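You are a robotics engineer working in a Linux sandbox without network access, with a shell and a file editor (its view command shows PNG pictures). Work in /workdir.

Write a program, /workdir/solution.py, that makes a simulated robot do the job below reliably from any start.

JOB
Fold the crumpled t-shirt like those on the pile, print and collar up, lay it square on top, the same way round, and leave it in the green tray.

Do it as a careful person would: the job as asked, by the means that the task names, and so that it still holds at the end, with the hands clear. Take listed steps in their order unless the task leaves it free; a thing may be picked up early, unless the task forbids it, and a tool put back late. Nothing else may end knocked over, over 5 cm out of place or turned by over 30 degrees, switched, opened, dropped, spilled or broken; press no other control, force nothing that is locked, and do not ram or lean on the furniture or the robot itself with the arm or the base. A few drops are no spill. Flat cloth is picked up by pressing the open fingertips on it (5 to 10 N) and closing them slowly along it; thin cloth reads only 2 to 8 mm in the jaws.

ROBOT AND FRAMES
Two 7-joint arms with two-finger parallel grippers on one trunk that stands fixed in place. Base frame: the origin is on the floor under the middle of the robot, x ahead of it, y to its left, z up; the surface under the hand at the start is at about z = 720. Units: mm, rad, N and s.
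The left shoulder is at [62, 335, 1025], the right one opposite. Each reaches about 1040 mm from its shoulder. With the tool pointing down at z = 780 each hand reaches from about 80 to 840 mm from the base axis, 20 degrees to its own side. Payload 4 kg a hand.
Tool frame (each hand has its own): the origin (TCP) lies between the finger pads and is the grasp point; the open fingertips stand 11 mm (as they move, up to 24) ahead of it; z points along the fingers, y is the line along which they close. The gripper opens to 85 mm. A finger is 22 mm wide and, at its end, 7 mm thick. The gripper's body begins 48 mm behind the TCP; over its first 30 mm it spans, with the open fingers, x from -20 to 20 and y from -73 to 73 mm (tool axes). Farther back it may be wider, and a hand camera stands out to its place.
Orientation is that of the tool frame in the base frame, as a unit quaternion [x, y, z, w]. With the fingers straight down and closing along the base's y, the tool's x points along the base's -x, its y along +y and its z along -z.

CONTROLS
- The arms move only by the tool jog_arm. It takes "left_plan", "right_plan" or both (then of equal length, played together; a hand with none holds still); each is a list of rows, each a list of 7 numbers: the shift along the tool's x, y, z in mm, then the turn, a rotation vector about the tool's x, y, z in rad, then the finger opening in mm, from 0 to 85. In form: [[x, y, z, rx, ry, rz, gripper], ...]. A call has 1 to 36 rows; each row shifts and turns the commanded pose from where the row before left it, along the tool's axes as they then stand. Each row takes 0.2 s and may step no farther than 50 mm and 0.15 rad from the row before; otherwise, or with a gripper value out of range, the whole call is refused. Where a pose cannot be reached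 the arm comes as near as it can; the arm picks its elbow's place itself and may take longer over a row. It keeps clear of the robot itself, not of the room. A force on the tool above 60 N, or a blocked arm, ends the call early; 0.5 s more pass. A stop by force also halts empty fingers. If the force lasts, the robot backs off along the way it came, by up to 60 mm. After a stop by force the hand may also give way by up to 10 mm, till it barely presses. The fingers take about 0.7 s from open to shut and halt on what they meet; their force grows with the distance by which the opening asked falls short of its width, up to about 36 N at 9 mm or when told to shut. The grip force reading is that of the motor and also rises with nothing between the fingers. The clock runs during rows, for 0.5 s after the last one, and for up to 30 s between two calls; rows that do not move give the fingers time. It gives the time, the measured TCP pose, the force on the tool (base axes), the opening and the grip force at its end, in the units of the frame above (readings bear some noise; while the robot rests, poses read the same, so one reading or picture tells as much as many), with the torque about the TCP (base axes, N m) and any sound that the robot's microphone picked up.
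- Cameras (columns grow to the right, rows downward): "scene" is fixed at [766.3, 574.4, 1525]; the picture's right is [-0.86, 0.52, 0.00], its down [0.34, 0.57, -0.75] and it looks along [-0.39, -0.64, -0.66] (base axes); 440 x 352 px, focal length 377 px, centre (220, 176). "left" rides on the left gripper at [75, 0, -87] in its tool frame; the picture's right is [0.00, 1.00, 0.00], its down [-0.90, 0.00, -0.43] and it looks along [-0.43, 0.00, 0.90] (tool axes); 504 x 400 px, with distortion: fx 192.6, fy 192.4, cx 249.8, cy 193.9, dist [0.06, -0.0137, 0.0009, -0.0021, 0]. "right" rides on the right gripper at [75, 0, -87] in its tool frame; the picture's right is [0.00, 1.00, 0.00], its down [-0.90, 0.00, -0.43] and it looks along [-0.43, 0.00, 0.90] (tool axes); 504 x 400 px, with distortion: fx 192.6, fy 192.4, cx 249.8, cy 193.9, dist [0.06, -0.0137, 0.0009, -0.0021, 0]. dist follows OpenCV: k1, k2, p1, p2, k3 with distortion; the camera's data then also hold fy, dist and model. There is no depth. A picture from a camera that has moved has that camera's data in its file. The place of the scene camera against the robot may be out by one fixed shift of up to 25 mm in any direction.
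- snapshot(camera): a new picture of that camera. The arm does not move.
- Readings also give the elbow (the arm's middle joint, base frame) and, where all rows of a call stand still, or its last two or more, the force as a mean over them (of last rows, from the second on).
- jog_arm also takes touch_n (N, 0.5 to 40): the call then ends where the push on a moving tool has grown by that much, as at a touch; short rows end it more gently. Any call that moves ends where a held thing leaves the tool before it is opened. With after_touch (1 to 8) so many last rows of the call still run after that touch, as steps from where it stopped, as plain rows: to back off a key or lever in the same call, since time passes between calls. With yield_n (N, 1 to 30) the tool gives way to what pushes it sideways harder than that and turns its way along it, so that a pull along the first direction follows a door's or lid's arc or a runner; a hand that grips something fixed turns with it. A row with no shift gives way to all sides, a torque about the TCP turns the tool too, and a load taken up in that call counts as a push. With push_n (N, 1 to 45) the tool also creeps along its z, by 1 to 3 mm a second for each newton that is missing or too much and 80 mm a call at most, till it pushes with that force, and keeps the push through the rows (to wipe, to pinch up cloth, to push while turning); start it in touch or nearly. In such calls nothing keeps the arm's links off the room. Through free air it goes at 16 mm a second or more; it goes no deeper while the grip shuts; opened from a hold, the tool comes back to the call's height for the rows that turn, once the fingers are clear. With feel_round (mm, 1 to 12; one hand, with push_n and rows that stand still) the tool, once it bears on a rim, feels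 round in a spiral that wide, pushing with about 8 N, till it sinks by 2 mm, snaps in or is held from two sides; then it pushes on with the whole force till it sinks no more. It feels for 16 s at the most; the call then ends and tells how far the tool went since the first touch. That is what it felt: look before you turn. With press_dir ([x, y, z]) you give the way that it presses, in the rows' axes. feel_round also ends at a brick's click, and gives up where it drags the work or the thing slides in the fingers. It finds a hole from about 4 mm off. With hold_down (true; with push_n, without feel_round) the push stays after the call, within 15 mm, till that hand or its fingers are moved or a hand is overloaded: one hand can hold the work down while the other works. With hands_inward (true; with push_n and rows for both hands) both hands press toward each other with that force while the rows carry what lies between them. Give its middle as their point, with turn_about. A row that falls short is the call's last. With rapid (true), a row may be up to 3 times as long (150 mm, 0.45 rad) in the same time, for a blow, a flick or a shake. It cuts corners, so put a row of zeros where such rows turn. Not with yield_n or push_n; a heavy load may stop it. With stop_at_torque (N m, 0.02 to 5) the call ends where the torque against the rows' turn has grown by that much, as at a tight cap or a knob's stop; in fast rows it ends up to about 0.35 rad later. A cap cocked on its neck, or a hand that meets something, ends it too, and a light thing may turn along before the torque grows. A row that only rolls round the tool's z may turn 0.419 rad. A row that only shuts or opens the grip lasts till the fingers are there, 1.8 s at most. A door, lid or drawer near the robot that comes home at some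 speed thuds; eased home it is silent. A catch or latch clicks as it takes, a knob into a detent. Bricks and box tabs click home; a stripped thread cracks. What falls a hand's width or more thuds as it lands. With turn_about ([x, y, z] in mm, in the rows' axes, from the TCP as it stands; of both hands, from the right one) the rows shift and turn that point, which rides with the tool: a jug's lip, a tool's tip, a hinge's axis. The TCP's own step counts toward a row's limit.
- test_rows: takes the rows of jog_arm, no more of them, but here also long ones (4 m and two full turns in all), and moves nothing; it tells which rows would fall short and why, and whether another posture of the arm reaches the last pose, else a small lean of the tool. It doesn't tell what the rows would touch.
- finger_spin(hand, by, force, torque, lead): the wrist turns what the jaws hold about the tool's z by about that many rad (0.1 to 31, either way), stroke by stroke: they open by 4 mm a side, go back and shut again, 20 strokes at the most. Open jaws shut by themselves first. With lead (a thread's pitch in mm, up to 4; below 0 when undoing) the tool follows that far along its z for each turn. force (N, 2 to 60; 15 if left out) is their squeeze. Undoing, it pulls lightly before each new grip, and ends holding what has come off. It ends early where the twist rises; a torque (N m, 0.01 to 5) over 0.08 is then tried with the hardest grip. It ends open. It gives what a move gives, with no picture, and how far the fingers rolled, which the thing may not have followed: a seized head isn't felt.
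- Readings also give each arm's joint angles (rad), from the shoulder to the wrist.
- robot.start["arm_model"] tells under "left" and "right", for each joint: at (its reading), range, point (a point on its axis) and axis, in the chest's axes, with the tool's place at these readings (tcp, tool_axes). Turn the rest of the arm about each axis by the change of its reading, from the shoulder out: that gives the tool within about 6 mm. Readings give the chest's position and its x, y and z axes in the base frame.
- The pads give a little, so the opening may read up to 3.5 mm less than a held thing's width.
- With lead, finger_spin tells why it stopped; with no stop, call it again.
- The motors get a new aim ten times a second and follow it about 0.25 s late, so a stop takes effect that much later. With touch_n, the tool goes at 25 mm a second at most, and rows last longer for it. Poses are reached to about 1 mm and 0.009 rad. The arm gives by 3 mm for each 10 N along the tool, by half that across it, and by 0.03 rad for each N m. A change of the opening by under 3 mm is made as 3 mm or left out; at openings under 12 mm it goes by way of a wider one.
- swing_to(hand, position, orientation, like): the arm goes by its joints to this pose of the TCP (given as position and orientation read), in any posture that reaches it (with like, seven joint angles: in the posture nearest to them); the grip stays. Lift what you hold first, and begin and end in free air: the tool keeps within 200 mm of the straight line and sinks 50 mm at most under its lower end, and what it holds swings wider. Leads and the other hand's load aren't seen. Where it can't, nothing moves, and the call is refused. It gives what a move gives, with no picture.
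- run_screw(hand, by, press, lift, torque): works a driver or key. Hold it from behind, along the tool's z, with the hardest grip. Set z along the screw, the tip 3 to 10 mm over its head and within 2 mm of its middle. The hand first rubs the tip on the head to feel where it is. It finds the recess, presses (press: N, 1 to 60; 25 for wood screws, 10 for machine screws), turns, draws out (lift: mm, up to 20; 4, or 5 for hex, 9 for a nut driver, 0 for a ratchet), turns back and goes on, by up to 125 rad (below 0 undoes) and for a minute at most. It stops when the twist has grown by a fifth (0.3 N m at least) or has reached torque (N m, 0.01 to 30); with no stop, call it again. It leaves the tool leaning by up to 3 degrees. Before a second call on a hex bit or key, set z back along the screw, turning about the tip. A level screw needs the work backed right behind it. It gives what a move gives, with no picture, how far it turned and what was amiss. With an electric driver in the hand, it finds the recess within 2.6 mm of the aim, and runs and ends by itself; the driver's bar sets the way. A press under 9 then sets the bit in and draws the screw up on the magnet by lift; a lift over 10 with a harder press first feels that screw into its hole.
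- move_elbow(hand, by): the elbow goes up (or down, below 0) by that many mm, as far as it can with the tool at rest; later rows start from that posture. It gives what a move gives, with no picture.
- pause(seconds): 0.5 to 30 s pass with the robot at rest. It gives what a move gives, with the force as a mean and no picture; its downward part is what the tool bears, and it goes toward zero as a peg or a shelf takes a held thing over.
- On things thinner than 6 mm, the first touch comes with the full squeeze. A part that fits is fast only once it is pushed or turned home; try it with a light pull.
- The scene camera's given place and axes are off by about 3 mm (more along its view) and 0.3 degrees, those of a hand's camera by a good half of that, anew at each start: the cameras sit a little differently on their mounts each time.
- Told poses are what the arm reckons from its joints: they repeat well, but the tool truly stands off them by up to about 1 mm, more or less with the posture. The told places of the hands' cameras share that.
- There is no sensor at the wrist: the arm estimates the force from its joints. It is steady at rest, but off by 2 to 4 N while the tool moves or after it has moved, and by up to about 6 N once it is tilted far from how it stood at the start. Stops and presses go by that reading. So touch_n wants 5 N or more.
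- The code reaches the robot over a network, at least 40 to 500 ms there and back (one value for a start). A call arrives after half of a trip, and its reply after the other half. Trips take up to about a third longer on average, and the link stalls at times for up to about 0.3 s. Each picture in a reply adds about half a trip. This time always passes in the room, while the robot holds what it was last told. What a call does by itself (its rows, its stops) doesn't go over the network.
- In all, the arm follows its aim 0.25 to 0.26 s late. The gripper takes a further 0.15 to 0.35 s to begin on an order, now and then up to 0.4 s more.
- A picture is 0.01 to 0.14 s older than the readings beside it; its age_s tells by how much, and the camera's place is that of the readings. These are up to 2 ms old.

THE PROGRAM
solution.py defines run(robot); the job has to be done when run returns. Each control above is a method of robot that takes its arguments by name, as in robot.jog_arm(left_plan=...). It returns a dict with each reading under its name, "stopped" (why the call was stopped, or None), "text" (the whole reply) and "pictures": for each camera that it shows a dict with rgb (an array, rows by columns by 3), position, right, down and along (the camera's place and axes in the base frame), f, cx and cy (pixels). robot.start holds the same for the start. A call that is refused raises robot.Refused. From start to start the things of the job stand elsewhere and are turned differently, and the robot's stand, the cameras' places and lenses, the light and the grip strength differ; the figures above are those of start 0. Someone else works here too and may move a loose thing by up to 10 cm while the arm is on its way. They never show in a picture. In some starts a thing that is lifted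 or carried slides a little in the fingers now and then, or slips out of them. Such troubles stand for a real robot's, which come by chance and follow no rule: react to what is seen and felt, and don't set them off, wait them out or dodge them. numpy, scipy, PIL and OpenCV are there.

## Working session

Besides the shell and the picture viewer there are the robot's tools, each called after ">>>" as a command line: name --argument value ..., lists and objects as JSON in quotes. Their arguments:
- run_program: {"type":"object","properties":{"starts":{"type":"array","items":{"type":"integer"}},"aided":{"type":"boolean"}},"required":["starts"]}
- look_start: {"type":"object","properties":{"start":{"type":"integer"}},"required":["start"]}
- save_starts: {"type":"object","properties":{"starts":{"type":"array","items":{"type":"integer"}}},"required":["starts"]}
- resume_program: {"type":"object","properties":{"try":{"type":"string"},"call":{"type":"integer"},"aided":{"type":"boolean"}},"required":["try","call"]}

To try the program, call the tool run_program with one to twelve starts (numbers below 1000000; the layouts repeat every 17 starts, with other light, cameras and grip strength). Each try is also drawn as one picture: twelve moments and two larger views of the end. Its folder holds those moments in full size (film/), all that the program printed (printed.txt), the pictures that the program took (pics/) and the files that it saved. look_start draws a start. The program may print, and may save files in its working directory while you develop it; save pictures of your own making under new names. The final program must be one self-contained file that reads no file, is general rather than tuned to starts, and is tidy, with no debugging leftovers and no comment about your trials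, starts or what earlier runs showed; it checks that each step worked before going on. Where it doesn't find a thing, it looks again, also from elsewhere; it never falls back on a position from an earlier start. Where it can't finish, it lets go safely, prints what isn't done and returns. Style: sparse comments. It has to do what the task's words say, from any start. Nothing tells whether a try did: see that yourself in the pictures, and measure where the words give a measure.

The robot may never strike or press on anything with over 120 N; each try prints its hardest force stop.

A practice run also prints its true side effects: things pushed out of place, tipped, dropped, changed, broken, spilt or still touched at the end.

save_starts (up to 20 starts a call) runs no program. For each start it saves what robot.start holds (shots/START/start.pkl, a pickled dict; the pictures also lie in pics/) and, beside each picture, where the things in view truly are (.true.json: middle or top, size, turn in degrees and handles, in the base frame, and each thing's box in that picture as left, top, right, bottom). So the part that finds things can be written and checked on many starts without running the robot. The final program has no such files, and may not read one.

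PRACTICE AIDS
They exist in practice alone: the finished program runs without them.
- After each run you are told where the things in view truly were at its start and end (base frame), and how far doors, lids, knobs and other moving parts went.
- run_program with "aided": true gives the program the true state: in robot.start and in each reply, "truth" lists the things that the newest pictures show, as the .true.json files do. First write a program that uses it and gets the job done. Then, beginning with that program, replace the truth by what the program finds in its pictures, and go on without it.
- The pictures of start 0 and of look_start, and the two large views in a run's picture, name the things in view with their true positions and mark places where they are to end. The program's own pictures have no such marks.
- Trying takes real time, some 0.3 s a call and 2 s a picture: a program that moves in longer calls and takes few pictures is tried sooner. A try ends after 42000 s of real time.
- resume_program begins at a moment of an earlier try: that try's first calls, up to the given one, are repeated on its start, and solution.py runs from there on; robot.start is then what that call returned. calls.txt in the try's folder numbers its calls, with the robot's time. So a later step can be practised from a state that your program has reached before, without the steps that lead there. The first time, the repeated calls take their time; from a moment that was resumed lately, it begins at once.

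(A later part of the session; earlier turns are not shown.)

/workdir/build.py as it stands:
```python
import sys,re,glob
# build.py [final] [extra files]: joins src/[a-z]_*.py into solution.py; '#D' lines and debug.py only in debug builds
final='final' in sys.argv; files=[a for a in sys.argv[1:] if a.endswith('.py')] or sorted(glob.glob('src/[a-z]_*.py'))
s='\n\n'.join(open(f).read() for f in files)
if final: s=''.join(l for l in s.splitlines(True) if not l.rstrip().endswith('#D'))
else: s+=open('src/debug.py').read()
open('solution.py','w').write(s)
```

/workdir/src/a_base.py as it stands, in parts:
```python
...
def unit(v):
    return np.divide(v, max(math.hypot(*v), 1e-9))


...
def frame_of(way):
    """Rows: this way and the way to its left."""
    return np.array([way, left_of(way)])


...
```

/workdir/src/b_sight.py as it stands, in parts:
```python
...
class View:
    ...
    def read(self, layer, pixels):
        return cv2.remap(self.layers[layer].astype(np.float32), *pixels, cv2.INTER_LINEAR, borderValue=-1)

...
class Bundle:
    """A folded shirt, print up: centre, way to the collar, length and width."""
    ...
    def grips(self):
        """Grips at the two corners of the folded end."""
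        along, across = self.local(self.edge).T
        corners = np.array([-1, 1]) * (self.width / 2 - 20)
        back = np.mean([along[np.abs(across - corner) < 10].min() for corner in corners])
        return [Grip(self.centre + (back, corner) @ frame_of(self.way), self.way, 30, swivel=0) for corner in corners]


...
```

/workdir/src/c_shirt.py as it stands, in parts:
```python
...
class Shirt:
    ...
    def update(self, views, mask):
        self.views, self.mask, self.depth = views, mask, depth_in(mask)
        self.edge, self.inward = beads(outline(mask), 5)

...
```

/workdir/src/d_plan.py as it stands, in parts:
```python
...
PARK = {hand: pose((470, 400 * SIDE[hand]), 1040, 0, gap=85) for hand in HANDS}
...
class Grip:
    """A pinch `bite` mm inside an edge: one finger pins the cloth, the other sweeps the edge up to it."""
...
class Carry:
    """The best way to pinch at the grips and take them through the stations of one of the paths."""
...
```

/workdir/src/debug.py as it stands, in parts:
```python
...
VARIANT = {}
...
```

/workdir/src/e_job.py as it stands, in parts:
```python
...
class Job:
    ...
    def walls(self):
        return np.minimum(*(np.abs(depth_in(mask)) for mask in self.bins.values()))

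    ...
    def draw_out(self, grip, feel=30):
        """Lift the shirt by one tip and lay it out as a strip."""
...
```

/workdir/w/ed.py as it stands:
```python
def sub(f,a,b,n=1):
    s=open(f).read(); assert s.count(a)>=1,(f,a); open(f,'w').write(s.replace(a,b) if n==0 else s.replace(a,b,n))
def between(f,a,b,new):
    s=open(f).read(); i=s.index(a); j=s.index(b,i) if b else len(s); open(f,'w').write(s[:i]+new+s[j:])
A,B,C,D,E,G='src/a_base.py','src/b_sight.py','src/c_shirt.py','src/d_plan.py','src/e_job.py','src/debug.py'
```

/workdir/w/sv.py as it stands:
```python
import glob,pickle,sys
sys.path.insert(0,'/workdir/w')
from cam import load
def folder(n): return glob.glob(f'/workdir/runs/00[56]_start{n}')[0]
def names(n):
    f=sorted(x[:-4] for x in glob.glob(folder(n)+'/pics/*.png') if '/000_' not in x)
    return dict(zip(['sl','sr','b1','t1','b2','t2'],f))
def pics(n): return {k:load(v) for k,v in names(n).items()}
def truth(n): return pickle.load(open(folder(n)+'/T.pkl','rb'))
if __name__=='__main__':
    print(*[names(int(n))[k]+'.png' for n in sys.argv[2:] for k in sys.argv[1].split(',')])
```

```bash
cd /workdir; cat w/t14.py; sed -n 1,60p w/mock0.py
```

```text
# kinematic test of arrangement, half fold, dock and transfer over layouts and pile directions
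import sys; sys.path.insert(0,'/workdir/w')
from S import *
import sv,types,time as _time; from S import _f
NEAR=[200,200,200,200,200,250,300,300,250,300,300,200,200,400,200,300,250]; LEFT=[700,900,400,1000,800,650,800,600,750,600,800,1000,600,700,800,600,650]
import S; S.log=lambda *a:None
def rect(c,s,a): return painted(np.array(c)+np.array([[1,1],[1,-1],[-1,-1],[-1,1]])*np.array(s)/2@frame_of(heading(a)))
face,end=int(sys.argv[1]),int(sys.argv[2]); VARIANT.update(face=face,end=end)
for n in map(int,sys.argv[4:] or range(17)):
    T=sv.truth(n+17); g=lambda k:[np.array(T[k]['centre'][:2]),T[k]['size'][:2],np.radians(T[k]['yaw'])]
    for extra in np.arange(int(sys.argv[3]))*2*np.pi/int(sys.argv[3]):
        Bk,Gr=g('washing basket'),g('green tray'); Gr[2]+=extra
        bins={'basket':rect(*Bk),'tray':rect(*Gr)}
        table=(GRID[...,0]>NEAR[n])&(GRID[...,0]<FAR)&(GRID[...,1]<LEFT[n])&(GRID[...,1]>min(RIGHT,GRID[bins['tray']][:,1].min()))
        pile=types.SimpleNamespace(centre=Gr[0],way=heading(Gr[2]+np.pi/2),z=764)
        t=_time.time(); shifts,c,way=arrange(table,bins,pile); t=_time.time()-t
        bins={k:painted(outline(bins[k])+s) for k,s in shifts.items()}
        b=types.SimpleNamespace(centre=c-97*way,way=-way,length=190,width=176); bm=rect(b.centre,(190,176),angle_of(way)); b.edge=outline(bm)
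        grips=Bundle.grips(b,end,36); box=Box(bins['tray']); O=[]; why=''
        for cost,centre,turn in docks(table,bins,bm,angle_of(pile.way)-angle_of(face*b.way)):
            try:
                w='r'; rim_hold('tray',box,centre,turn,rect(box.centre,(180,199),Gr[2])); w='c'
                ca=Carry(PARK,grips,stack_paths(grips,b,centre,pile.way@frame_of(heading(turn)),764),None); O.append((cost+100*ca.cost,cost,centre,turn,ca)); why+='+'
            except NoWay: why+=w
        s='%d pile %4d | basket %s tray %s stage %s %.2f t%.0f %s'%(n,np.degrees(angle_of(pile.way)),_f(shifts['basket']).replace('0.00','0'),_f(shifts['tray']).replace('0.00','0'),_f(c),angle_of(way),t,why)
        if O:
            tot,cost,centre,turn,ca=min(O,key=lambda o:o[0]); last=settled(ca.legs[-1][1])
            s+=' | dock %s %.2f cost %d wedge %s gap %d endlean %s turn %.1f'%(_f(centre),turn,cost,_f([math.hypot(*p[4:6]) for p in ca.shut.values()]),arm_gap(ca.shut),_f([math.hypot(*p[4:6]) for p in last.values()]),ca.legs[-1][1]['left'][3]-ca.shut['left'][3])
        print(s,flush=True)
import sys,pickle,json,runpy,os,copy; sys.path.insert(0,'/workdir/w')
from kin import *
class Robot:
    class Refused(Exception): pass
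    def __init__(s,n):
        s.start=pickle.load(open(f'/workdir/shots/{n}/start.pkl','rb')); s.K={h:Kin(s.start,h) for h in ('left','right')}; s.q={h:s.K[h].at for h in s.K}
        s.truth=sum([json.load(open(f'/workdir/shots/{n}/pics/000_{c}.true.json'))['things'] for c in ('scene','left','right')],[])
        s.start['truth']=s.truth; s.t=0; s.w={'left':85,'right':85}
    def reply(s):
        L={'t':round(s.t,1),'stopped':None,'text':'','pictures':{}}
        for h in s.K:
            p,R,P,_=s.K[h].fk(s.q[h]); L.update({h+'_position':p.round(1).tolist(),h+'_orientation':Rot.from_matrix(R).as_quat().tolist(),h+'_contact_force':[0,0,0],h+'_width':max(4,s.w[h]),h+'_grip_force':0,h+'_joint angles':s.q[h].tolist(),h+'_elbow':P[3].tolist()})
        return L
    def jog_arm(s,left_plan=None,right_plan=None,rapid=False,**kw):
        if left_plan and right_plan: assert len(left_plan)==len(right_plan)
        for h,P in (('left',left_plan),('right',right_plan)):
            if not P: continue
            assert len(P)<=36; json.dumps(P)
            p,R,_,_=s.K[h].fk(s.q[h]); k=3 if rapid else 1; worst=0
            for r in P:
                assert np.linalg.norm(r[:3])<=50*k and np.linalg.norm(r[3:6])<=(.419 if abs(r[3])+abs(r[4])<1e-9 and k==1 else .15*k) and 0<=r[6]<=85,r
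                p=p+R@np.array(r[:3]); R=R@rv(r[3:6]); s.q[h],e,a,_=s.K[h].ik(s.q[h],p,R,6); worst=max(worst,e+300*a); s.w[h]=r[6]
            if worst>3: print('MOCK short',h,round(worst),p.round(),s.q[h].round(2))
        s.t+=.2*len(left_plan or right_plan)+.7
        return s.reply()
    def move_elbow(s,hand,by):
        K=s.K[hand]; q=s.q[hand]; p,R,P,A=K.fk(q); z0=P[3,2]
        for _ in range(60):
            p0,_,P,A=K.fk(q); J=np.vstack([np.cross(A,p0-P).T/300,A.T]); n=np.linalg.svd(J)[2][-1]
            c=[K.ik(q+d*n,p,R,2)[0] for d in (.03,-.03)]; z=[K.fk(x)[2][3,2] for x in c]
            if max(z)<=P[3,2] or P[3,2]>z0+by: break
            q=c[int(np.argmax(z))]
        s.q[hand]=q; s.t+=1.5; return s.reply()
    def swing_to(s,hand,position,orientation,like):
        json.dumps([position,orientation,like]); s.q[hand]=s.K[hand].ik(np.array(like),np.array(position),Rot.from_quat(orientation).as_matrix(),60)[0]; s.t+=4; return s.reply()
    def pause(s,seconds): s.t+=seconds; return s.reply()
    def snapshot(s,camera):
        s.t+=.3
        x=[t for t in s.truth if t['name']=='yellow t-shirt']
        h=max(s.K,key=lambda h:(s.w[h]<10,s.K[h].fk(s.q[h])[0][2])); p=s.K[h].fk(s.q[h])[0]
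        for t in x:
            if s.w[h]<10: t['own_corners']=(p+np.array([[30,40,-200],[0,-40,-250],[0,0,-300],[-40,0,-280]])).tolist()
            else: t['own_corners']=[[400,150,724],[400,-150,724],[700,-200,724],[700,200,724]]
        return {'stopped':None,'text':'','pictures':{camera:s.start['pictures'][camera]},'truth':s.truth}
if __name__=='__main__':
    os.makedirs('/tmp/mock',exist_ok=True); os.chdir('/tmp/mock')
    for n in sys.argv[1:]:
        r=Robot(int(n)); runpy.run_path('/workdir/solution.py')['run'](r); print('start',n,'mock time',round(r.t,1))
```

```bash
cd /workdir; cat > /tmp/e4.py <<'EOF'
exec(open('w/ed.py').read())
f='w/t14.py'
sub(f,"face,end=int(sys.argv[1]),int(sys.argv[2]); VARIANT.update(face=face,end=end)","face=1; sys.argv[1:1]=[0,0]")
sub(f,"b=types.SimpleNamespace(centre=c-97*way,way=-way,length=190,width=176)","b=Bundle.__new__(Bundle); b.__dict__.update(centre=c-97*way,way=-way,length=190,width=176)")
sub(f,"Bundle.grips(b,end,36)","b.grips()")
sub(f,"        print(s,flush=True)","""        ok=''
        for off in ((40,30),(-40,30),(40,-30),(-40,-30),(0,0)):
            spot=box.centre+np.array(off)@frame_of(box.way); ow=unit(spot-box.centre+box.way); J=Job.__new__(Job); J.tips_taken=0; J.way=way; J.stage=c; J.bins=bins
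            J.carry=lambda grips,paths,feel: Carry(PARK,grips,paths,J.walls())
            try: J.draw_out(Grip(spot-16*ow,ow,16,764),70); ok+='+'
            except NoWay: ok+='-'
        print(s,'| off pile',ok,flush=True)""")
EOF
python3 /tmp/e4.py; (python3 w/t14.py 1 0 1 2 3 4 5 6 7 8 > /tmp/k1.txt 2>&1 &  python3 w/t14.py 1 9 10 11 12 13 14 15 16 > /tmp/k2.txt 2>&1; wait); cat /tmp/k1.txt /tmp/k2.txt
```

```text
0 pile  128 | basket 70 200 tray 0 0 stage 460 0.00 -1.57 t2 +++++++ | dock 400 -240 -0.80 cost 54 wedge 0.00 0.00 gap 8 endlean 0.00 0.00 turn -0.1 | off pile +++++
1 pile  169 | basket 0 0 tray -70 -260 stage 460 24 -1.57 t1 +++++c+ | dock 400 -200 0.00 cost 21 wedge 0.00 0.00 gap -13 endlean 0.06 0.06 turn 1.4 | off pile +++++
2 pile  131 | basket 210 350 tray 0 0 stage 484 -108 -1.75 t2 +++++++ | dock 400 -340 -0.80 cost 101 wedge 0.00 0.00 gap 12 endlean 0.27 0.00 turn 0.1 | off pile +++++
3 pile -114 | basket 70 140 tray 70 170 stage 460 -36 1.57 t2 +++++++ | dock 400 200 0.40 cost 31 wedge 0.00 0.00 gap 7 endlean 0.00 0.00 turn -0.0 | off pile +++++
4 pile  106 | basket 0 110 tray 0 0 stage 460 36 -1.57 t2 +++++++ | dock 400 -200 -0.40 cost 31 wedge 0.00 0.00 gap 7 endlean 0.00 0.00 turn -0.1 | off pile +++++
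5 pile   19 | basket 0 110 tray 0 0 stage 520 -84 -1.75 t2 +++++++ | dock 440 -320 0.80 cost 99 wedge 0.00 0.00 gap 7 endlean 0.15 0.00 turn -0.3 | off pile +++++
6 pile   22 | basket 0 110 tray 0 0 stage 556 60 -1.57 t1 +++++++ | dock 440 -180 1.25 cost 52 wedge 0.00 0.00 gap -11 endlean 0.00 0.00 turn 0.1 | off pile +++++
7 pile  146 | basket -70 350 tray 0 0 stage 556 96 -1.22 t0 +++++++ | dock 460 -160 -1.25 cost 60 wedge 0.00 0.00 gap 11 endlean 0.12 0.03 turn -0.6 | off pile +++++
8 pile   23 | basket 0 80 tray 140 -80 stage 508 24 -1.57 t2 +++++++ | dock 420 -220 0.80 cost 51 wedge 0.00 0.00 gap 0 endlean 0.00 0.00 turn -0.4 | off pile +++++
9 pile  -18 | basket 140 260 tray 0 0 stage 556 36 -1.57 t1 +++++++ | dock 460 -180 0.40 cost 36 wedge 0.00 0.00 gap -13 endlean 0.06 0.06 turn -1.5 | off pile +++++
10 pile    9 | basket 0 80 tray 140 -140 stage 556 0.00 -1.57 t2 +++++++ | dock 460 -220 1.25 cost 74 wedge 0.00 0.00 gap -9 endlean 0.00 0.00 turn -0.2 | off pile +++++
11 pile   26 | basket 0 0 tray 210 -200 stage 472 0.00 -1.57 t2 +++++++ | dock 400 -240 0.80 cost 55 wedge 0.00 0.00 gap 6 endlean 0.00 0.00 turn -0.3 | off pile +++++
12 pile -122 | basket 70 260 tray 0 0 stage 472 0.00 -1.57 t2 c++++++ | dock 400 -200 -1.25 cost 59 wedge 0.00 0.00 gap -13 endlean 0.06 0.06 turn 1.3 | off pile +++++
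13 pile   22 | basket 0 260 tray 0 0 stage 652 72 -1.57 t0 +++++++ | dock 580 -180 0.80 cost 84 wedge 0.00 0.00 gap -38 endlean 0.39 0.09 turn -0.4 | off pile +++++
14 pile  100 | basket 0 140 tray 0 0 stage 460 72 -1.57 t2 +++++++ | dock 440 -180 -0.40 cost 29 wedge 0.00 0.00 gap 6 endlean 0.00 0.00 turn -0.2 | off pile +++++
15 pile -171 | basket 0 260 tray 0 0 stage 556 -48 -1.57 t2 +++c+++ | dock 480 -260 -0.40 cost 78 wedge 0.00 0.00 gap -13 endlean 0.14 0.03 turn 1.3 | off pile +++++
16 pile   68 | basket 0 230 tray 0 0 stage 508 24 -1.57 t2 +++++++ | dock 400 -200 0.40 cost 31 wedge 0.00 0.00 gap 0 endlean 0.00 0.00 turn 0.0 | off pile +++++
```

```bash
cd /workdir; python3 build.py; rm -rf /tmp/variants /tmp/mock; mkdir -p old/v4; cp -r src solution.py old/v4/
```

```text
(no output)
```

>>> run_program --starts '[86,87,88,89,90,92,94,97,98,99,100,101]' --aided true

```text
start 86: the program ran to its end; ended at 228 s after 139 calls; force stops 0; side effects: none; picture: runs/011_start86/film.png
truly, at the start (base frame, mm): shirt tray top [728.0, -159.0, 724.0], turned 79.0 degrees; yellow t-shirt middle [376.0, 440.0, 755.0], its own corners (two of the hem, then the upper outer ends) [[383.0, 339.0, 729.0], [411.0, 428.0, 725.0], [458.0, 497.0, 730.0], [279.0, 421.0, 725.0]], the middle of its top edge [361.0, 538.0, 730.0], 23% lying open; washing basket middle [370.0, 441.0, 742.0], turned -100.0 degrees; folded yellow t-shirt middle [734.0, -165.0, 754.0], turned 80.0 degrees; folded yellow t-shirt middle [731.0, -157.0, 734.0], turned 78.0 degrees; green tray middle [728.0, -159.0, 750.0], turned 79.0 degrees
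truly, at the end (base frame, mm): shirt tray top [728.0, -157.0, 724.0], turned 79.0 degrees; yellow t-shirt middle [745.0, -162.0, 776.0], its own corners (two of the hem, then the upper outer ends) [[651.0, -178.0, 774.0], [665.0, -92.0, 774.0], [714.0, -176.0, 779.0], [739.0, -207.0, 773.0]], the middle of its top edge [652.0, -146.0, 772.0], 30% lying open; washing basket middle [370.0, 441.0, 742.0], turned -100.0 degrees

start 87: the program ran to its end; ended at 1012 s after 551 calls; force stops 0; side effects: none; picture: runs/011_start87/film.png
truly, at the start (base frame, mm): yellow t-shirt middle [433.0, -100.0, 755.0], its own corners (two of the hem, then the upper outer ends) [[425.0, -200.0, 729.0], [465.0, -117.0, 725.0], [522.0, -56.0, 730.0], [334.0, -104.0, 725.0]], the middle of its top edge [432.0, -1.0, 730.0], 23% lying open; washing basket middle [427.0, -98.0, 742.0], turned -109.0 degrees; folded yellow t-shirt middle [671.0, -720.0, 754.0], turned 42.0 degrees
truly, at the end (base frame, mm): shirt tray top [670.0, -713.0, 724.0], turned 41.0 degrees; yellow t-shirt middle [677.0, -729.0, 775.0], its own corners (two of the hem, then the upper outer ends) [[562.0, -688.0, 773.0], [636.0, -630.0, 773.0], [654.0, -688.0, 777.0], [627.0, -806.0, 773.0]], the middle of its top edge [617.0, -669.0, 771.0], 32% lying open

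start 88: the program ran to its end; ended at 678 s after 332 calls; force stops 0; side effects: none; picture: runs/011_start88/film.png
truly, at the start (base frame, mm): shirt tray top [613.0, 201.0, 724.0], turned 155.0 degrees; yellow t-shirt middle [404.0, 549.0, 755.0], its own corners (two of the hem, then the upper outer ends) [[431.0, 452.0, 729.0], [440.0, 544.0, 725.0], [473.0, 621.0, 730.0], [312.0, 512.0, 725.0]], the middle of its top edge [369.0, 642.0, 730.0], 22% lying open; washing basket middle [397.0, 549.0, 742.0], turned -89.0 degrees; folded yellow t-shirt middle [620.0, 205.0, 754.0], turned 156.0 degrees; folded yellow t-shirt middle [611.0, 207.0, 734.0], turned 154.0 degrees; green tray middle [613.0, 201.0, 750.0], turned 155.0 degrees
truly, at the end (base frame, mm): yellow t-shirt middle [626.0, 215.0, 777.0], its own corners (two of the hem, then the upper outer ends) [[632.0, 112.0, 774.0], [538.0, 143.0, 773.0], [593.0, 229.0, 779.0], [654.0, 215.0, 777.0]], the middle of its top edge [592.0, 135.0, 771.0], 32% lying open; washing basket middle [399.0, 552.0, 742.0], turned -90.0 degrees; folded yellow t-shirt middle [623.0, 205.0, 754.0], turned 156.0 degrees; folded yellow t-shirt middle [614.0, 207.0, 734.0], turned 153.0 degrees; green tray middle [616.0, 201.0, 750.0], turned 155.0 degrees

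start 89: the program ran to its end; ended at 951 s after 531 calls; force stops 0; side effects: none; picture: runs/011_start89/film.png
truly, at the start (base frame, mm): shirt tray top [681.0, -376.0, 724.0], turned 16.0 degrees; yellow t-shirt middle [440.0, 353.0, 755.0], its own corners (two of the hem, then the upper outer ends) [[433.0, 253.0, 729.0], [473.0, 337.0, 725.0], [529.0, 398.0, 730.0], [341.0, 349.0, 725.0]], the middle of its top edge [439.0, 453.0, 730.0], 22% lying open; washing basket middle [434.0, 355.0, 742.0], turned -108.0 degrees; folded yellow t-shirt middle [679.0, -384.0, 754.0], turned 17.0 degrees; folded yellow t-shirt middle [680.0, -377.0, 734.0], turned 14.0 degrees; green tray middle [681.0, -376.0, 750.0], turned 16.0 degrees
truly, at the end (base frame, mm): shirt tray top [683.0, -378.0, 724.0], turned 16.0 degrees; yellow t-shirt middle [412.0, 98.0, 732.0], its own corners (two of the hem, then the upper outer ends) [[499.0, 20.0, 728.0], [587.0, 195.0, 724.0], [345.0, 84.0, 721.0], [367.0, -35.0, 728.0]], the middle of its top edge [308.0, 59.0, 731.0], 52% lying open; washing basket middle [436.0, 358.0, 742.0], turned -108.0 degrees; folded yellow t-shirt middle [680.0, -388.0, 754.0], turned 17.0 degrees; folded yellow t-shirt middle [681.0, -380.0, 734.0], turned 15.0 degrees; green tray middle [683.0, -378.0, 750.0], turned 16.0 degrees
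Not done: the shirt is not folded neatly on the pile; the shirt does not come to lie flat.

start 90: the program ran to its end; ended at 1028 s after 578 calls; force stops 0; side effects: none; picture: runs/011_start90/film.png
truly, at the start (base frame, mm): shirt tray top [706.0, -485.0, 724.0], turned -71.0 degrees; yellow t-shirt middle [451.0, 217.0, 755.0], its own corners (two of the hem, then the upper outer ends) [[457.0, 116.0, 729.0], [485.0, 205.0, 725.0], [533.0, 273.0, 730.0], [353.0, 199.0, 725.0]], the middle of its top edge [436.0, 315.0, 730.0], 23% lying open; washing basket middle [444.0, 218.0, 742.0], turned -101.0 degrees; folded yellow t-shirt middle [699.0, -484.0, 754.0], turned -69.0 degrees; folded yellow t-shirt middle [706.0, -484.0, 734.0], turned -72.0 degrees; green tray middle [706.0, -485.0, 750.0], turned -71.0 degrees
truly, at the end (base frame, mm): yellow t-shirt middle [694.0, -488.0, 776.0], its own corners (two of the hem, then the upper outer ends) [[771.0, -411.0, 771.0], [805.0, -524.0, 773.0], [687.0, -514.0, 777.0], [715.0, -455.0, 769.0]], the middle of its top edge [781.0, -461.0, 773.0], 32% lying open; washing basket middle [443.0, 218.0, 742.0], turned -101.0 degrees; folded yellow t-shirt middle [698.0, -481.0, 754.0], turned -68.0 degrees; folded yellow t-shirt middle [705.0, -481.0, 734.0], turned -71.0 degrees; green tray middle [708.0, -487.0, 750.0], turned -70.0 degrees

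start 92: the program ran to its end; ended at 1210 s after 675 calls; force stops 0; side effects: none; picture: runs/011_start92/film.png
truly, at the start (base frame, mm): shirt tray top [750.0, -343.0, 724.0], turned 56.0 degrees; yellow t-shirt middle [562.0, 127.0, 755.0], its own corners (two of the hem, then the upper outer ends) [[594.0, 31.0, 729.0], [598.0, 124.0, 725.0], [627.0, 202.0, 730.0], [473.0, 85.0, 725.0]], the middle of its top edge [523.0, 218.0, 730.0], 23% lying open; washing basket middle [556.0, 126.0, 742.0], turned -86.0 degrees; folded yellow t-shirt middle [753.0, -350.0, 754.0], turned 57.0 degrees; folded yellow t-shirt middle [757.0, -345.0, 734.0], turned 55.0 degrees; green tray middle [750.0, -343.0, 750.0], turned 56.0 degrees
truly, at the end (base frame, mm): yellow t-shirt middle [772.0, -357.0, 776.0], its own corners (two of the hem, then the upper outer ends) [[664.0, -319.0, 778.0], [712.0, -247.0, 770.0], [734.0, -347.0, 770.0], [764.0, -402.0, 774.0]], the middle of its top edge [698.0, -317.0, 777.0], 31% lying open; folded yellow t-shirt middle [759.0, -357.0, 754.0], turned 57.0 degrees; green tray middle [750.0, -346.0, 750.0], turned 56.0 degrees; folded yellow t-shirt middle [764.0, -351.0, 734.0], turned 54.0 degrees; washing basket middle [553.0, 121.0, 742.0], turned -86.0 degrees

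start 94: the program ran to its end; ended at 556 s after 332 calls; force stops 0; side effects: none; picture: runs/011_start94/film.png
truly, at the start (base frame, mm): shirt tray top [575.0, -421.0, 724.0], turned -108.0 degrees; yellow t-shirt middle [536.0, 170.0, 755.0], its own corners (two of the hem, then the upper outer ends) [[515.0, 71.0, 729.0], [565.0, 149.0, 725.0], [630.0, 202.0, 730.0], [437.0, 178.0, 725.0]], the middle of its top edge [547.0, 269.0, 730.0], 23% lying open; folded yellow t-shirt middle [570.0, -415.0, 754.0], turned -107.0 degrees; folded yellow t-shirt middle [571.0, -424.0, 734.0], turned -110.0 degrees; green tray middle [575.0, -421.0, 750.0], turned -108.0 degrees; washing basket middle [529.0, 173.0, 742.0], turned -116.0 degrees
truly, at the end (base frame, mm): yellow t-shirt middle [563.0, -413.0, 778.0], its own corners (two of the hem, then the upper outer ends) [[667.0, -412.0, 775.0], [652.0, -482.0, 778.0], [515.0, -464.0, 779.0], [587.0, -438.0, 770.0]], the middle of its top edge [648.0, -432.0, 770.0], 30% lying open; folded yellow t-shirt middle [572.0, -425.0, 734.0], turned -110.0 degrees; green tray middle [580.0, -423.0, 750.0], turned -108.0 degrees; washing basket middle [530.0, 171.0, 742.0], turned -116.0 degrees

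start 97: the program ran to its end; ended at 915 s after 523 calls; force stops 0; side effects: none; picture: runs/011_start97/film.png
truly, at the start (base frame, mm): shirt tray top [635.0, -622.0, 724.0], turned 148.0 degrees; yellow t-shirt middle [394.0, 139.0, 755.0], its own corners (two of the hem, then the upper outer ends) [[414.0, 40.0, 729.0], [430.0, 131.0, 725.0], [468.0, 206.0, 730.0], [300.0, 107.0, 725.0]], the middle of its top edge [366.0, 234.0, 730.0], 23% lying open; folded yellow t-shirt middle [642.0, -619.0, 754.0], turned 149.0 degrees; folded yellow t-shirt middle [636.0, -615.0, 734.0], turned 146.0 degrees; green tray middle [635.0, -622.0, 750.0], turned 148.0 degrees; washing basket middle [388.0, 139.0, 742.0], turned -93.0 degrees
truly, at the end (base frame, mm): yellow t-shirt middle [643.0, -602.0, 776.0], its own corners (two of the hem, then the upper outer ends) [[619.0, -708.0, 773.0], [565.0, -665.0, 777.0], [651.0, -624.0, 775.0], [619.0, -618.0, 769.0]], the middle of its top edge [596.0, -682.0, 779.0], 29% lying open; folded yellow t-shirt middle [642.0, -617.0, 754.0], turned 149.0 degrees; folded yellow t-shirt middle [636.0, -613.0, 734.0], turned 146.0 degrees; green tray middle [633.0, -621.0, 750.0], turned 148.0 degrees; washing basket middle [386.0, 138.0, 742.0], turned -93.0 degrees

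start 98: the program ran to its end; ended at 447 s after 268 calls; force stops 0; side effects: none; picture: runs/011_start98/film.png
truly, at the start (base frame, mm): shirt tray top [661.0, -395.0, 724.0], turned -67.0 degrees; yellow t-shirt middle [656.0, 257.0, 755.0], its own corners (two of the hem, then the upper outer ends) [[638.0, 157.0, 729.0], [686.0, 237.0, 725.0], [749.0, 291.0, 730.0], [557.0, 263.0, 725.0]], the middle of its top edge [665.0, 355.0, 730.0], 22% lying open; folded yellow t-shirt middle [654.0, -393.0, 754.0], turned -66.0 degrees; folded yellow t-shirt middle [661.0, -394.0, 734.0], turned -69.0 degrees; green tray middle [661.0, -395.0, 750.0], turned -67.0 degrees; washing basket middle [650.0, 259.0, 742.0], turned -115.0 degrees
truly, at the end (base frame, mm): shirt tray top [662.0, -398.0, 724.0], turned -67.0 degrees; yellow t-shirt middle [656.0, -400.0, 777.0], its own corners (two of the hem, then the upper outer ends) [[704.0, -329.0, 775.0], [754.0, -450.0, 774.0], [674.0, -436.0, 769.0], [658.0, -333.0, 773.0]], the middle of its top edge [746.0, -355.0, 764.0], 31% lying open; folded yellow t-shirt middle [655.0, -397.0, 754.0], turned -66.0 degrees; folded yellow t-shirt middle [662.0, -397.0, 734.0], turned -69.0 degrees; green tray middle [662.0, -398.0, 750.0], turned -67.0 degrees; washing basket middle [650.0, 262.0, 742.0], turned -115.0 degrees

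start 99: the program ran to its end; ended at 280 s after 147 calls; force stops 0; side effects: none; picture: runs/011_start99/film.png
truly, at the start (base frame, mm): shirt tray top [555.0, -369.0, 724.0], turned 10.0 degrees; yellow t-shirt middle [454.0, 343.0, 755.0], its own corners (two of the hem, then the upper outer ends) [[463.0, 242.0, 729.0], [489.0, 331.0, 725.0], [535.0, 401.0, 730.0], [357.0, 322.0, 725.0]], the middle of its top edge [436.0, 440.0, 730.0], 23% lying open; folded yellow t-shirt middle [552.0, -376.0, 754.0], turned 11.0 degrees; folded yellow t-shirt middle [554.0, -369.0, 734.0], turned 8.0 degrees; green tray middle [555.0, -369.0, 750.0], turned 10.0 degrees; washing basket middle [447.0, 343.0, 742.0], turned -99.0 degrees
truly, at the end (base frame, mm): yellow t-shirt middle [561.0, -385.0, 777.0], its own corners (two of the hem, then the upper outer ends) [[495.0, -296.0, 775.0], [588.0, -276.0, 775.0], [598.0, -383.0, 776.0], [520.0, -421.0, 781.0]], the middle of its top edge [542.0, -297.0, 770.0], 30% lying open; folded yellow t-shirt middle [559.0, -380.0, 754.0], turned 11.0 degrees; washing basket middle [446.0, 342.0, 742.0], turned -99.0 degrees; folded yellow t-shirt middle [560.0, -373.0, 734.0], turned 8.0 degrees; green tray middle [561.0, -371.0, 750.0], turned 10.0 degrees

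start 100: the program ran to its end; ended at 1200 s after 543 calls; force stops 0; side effects: none; picture: runs/011_start100/film.png
truly, at the start (base frame, mm): shirt tray top [656.0, -745.0, 724.0], turned 99.0 degrees; yellow t-shirt middle [525.0, 125.0, 755.0], its own corners (two of the hem, then the upper outer ends) [[513.0, 24.0, 729.0], [557.0, 106.0, 725.0], [616.0, 165.0, 730.0], [426.0, 124.0, 725.0]], the middle of its top edge [528.0, 224.0, 730.0], 23% lying open; washing basket middle [519.0, 127.0, 742.0], turned -111.0 degrees; folded yellow t-shirt middle [663.0, -748.0, 754.0], turned 101.0 degrees; folded yellow t-shirt middle [656.0, -746.0, 734.0], turned 98.0 degrees; green tray middle [656.0, -745.0, 750.0], turned 99.0 degrees
truly, at the end (base frame, mm): yellow t-shirt middle [668.0, -748.0, 776.0], its own corners (two of the hem, then the upper outer ends) [[580.0, -826.0, 770.0], [558.0, -716.0, 783.0], [640.0, -754.0, 778.0], [647.0, -762.0, 770.0]], the middle of its top edge [580.0, -761.0, 774.0], 31% lying open; washing basket middle [516.0, 124.0, 742.0], turned -111.0 degrees

start 101: the program ran to its end; ended at 790 s after 454 calls; force stops 0; side effects: none; picture: runs/011_start101/film.png
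truly, at the start (base frame, mm): shirt tray top [616.0, -455.0, 724.0], turned -22.0 degrees; yellow t-shirt middle [500.0, 209.0, 755.0], its own corners (two of the hem, then the upper outer ends) [[527.0, 112.0, 729.0], [536.0, 204.0, 725.0], [569.0, 281.0, 730.0], [408.0, 171.0, 725.0]], the middle of its top edge [465.0, 302.0, 730.0], 23% lying open; washing basket middle [493.0, 208.0, 742.0], turned -89.0 degrees; folded yellow t-shirt middle [610.0, -460.0, 754.0], turned -21.0 degrees; folded yellow t-shirt middle [618.0, -461.0, 734.0], turned -23.0 degrees; green tray middle [616.0, -455.0, 750.0], turned -22.0 degrees
truly, at the end (base frame, mm): shirt tray top [615.0, -460.0, 724.0], turned -22.0 degrees; yellow t-shirt middle [600.0, -477.0, 777.0], its own corners (two of the hem, then the upper outer ends) [[597.0, -370.0, 774.0], [679.0, -409.0, 773.0], [673.0, -482.0, 774.0], [527.0, -506.0, 776.0]], the middle of its top edge [620.0, -389.0, 773.0], 29% lying open; folded yellow t-shirt middle [604.0, -469.0, 754.0], turned -21.0 degrees; folded yellow t-shirt middle [612.0, -470.0, 734.0], turned -23.0 degrees; green tray middle [615.0, -460.0, 750.0], turned -22.0 degrees; washing basket middle [494.0, 209.0, 742.0], turned -90.0 degrees
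```

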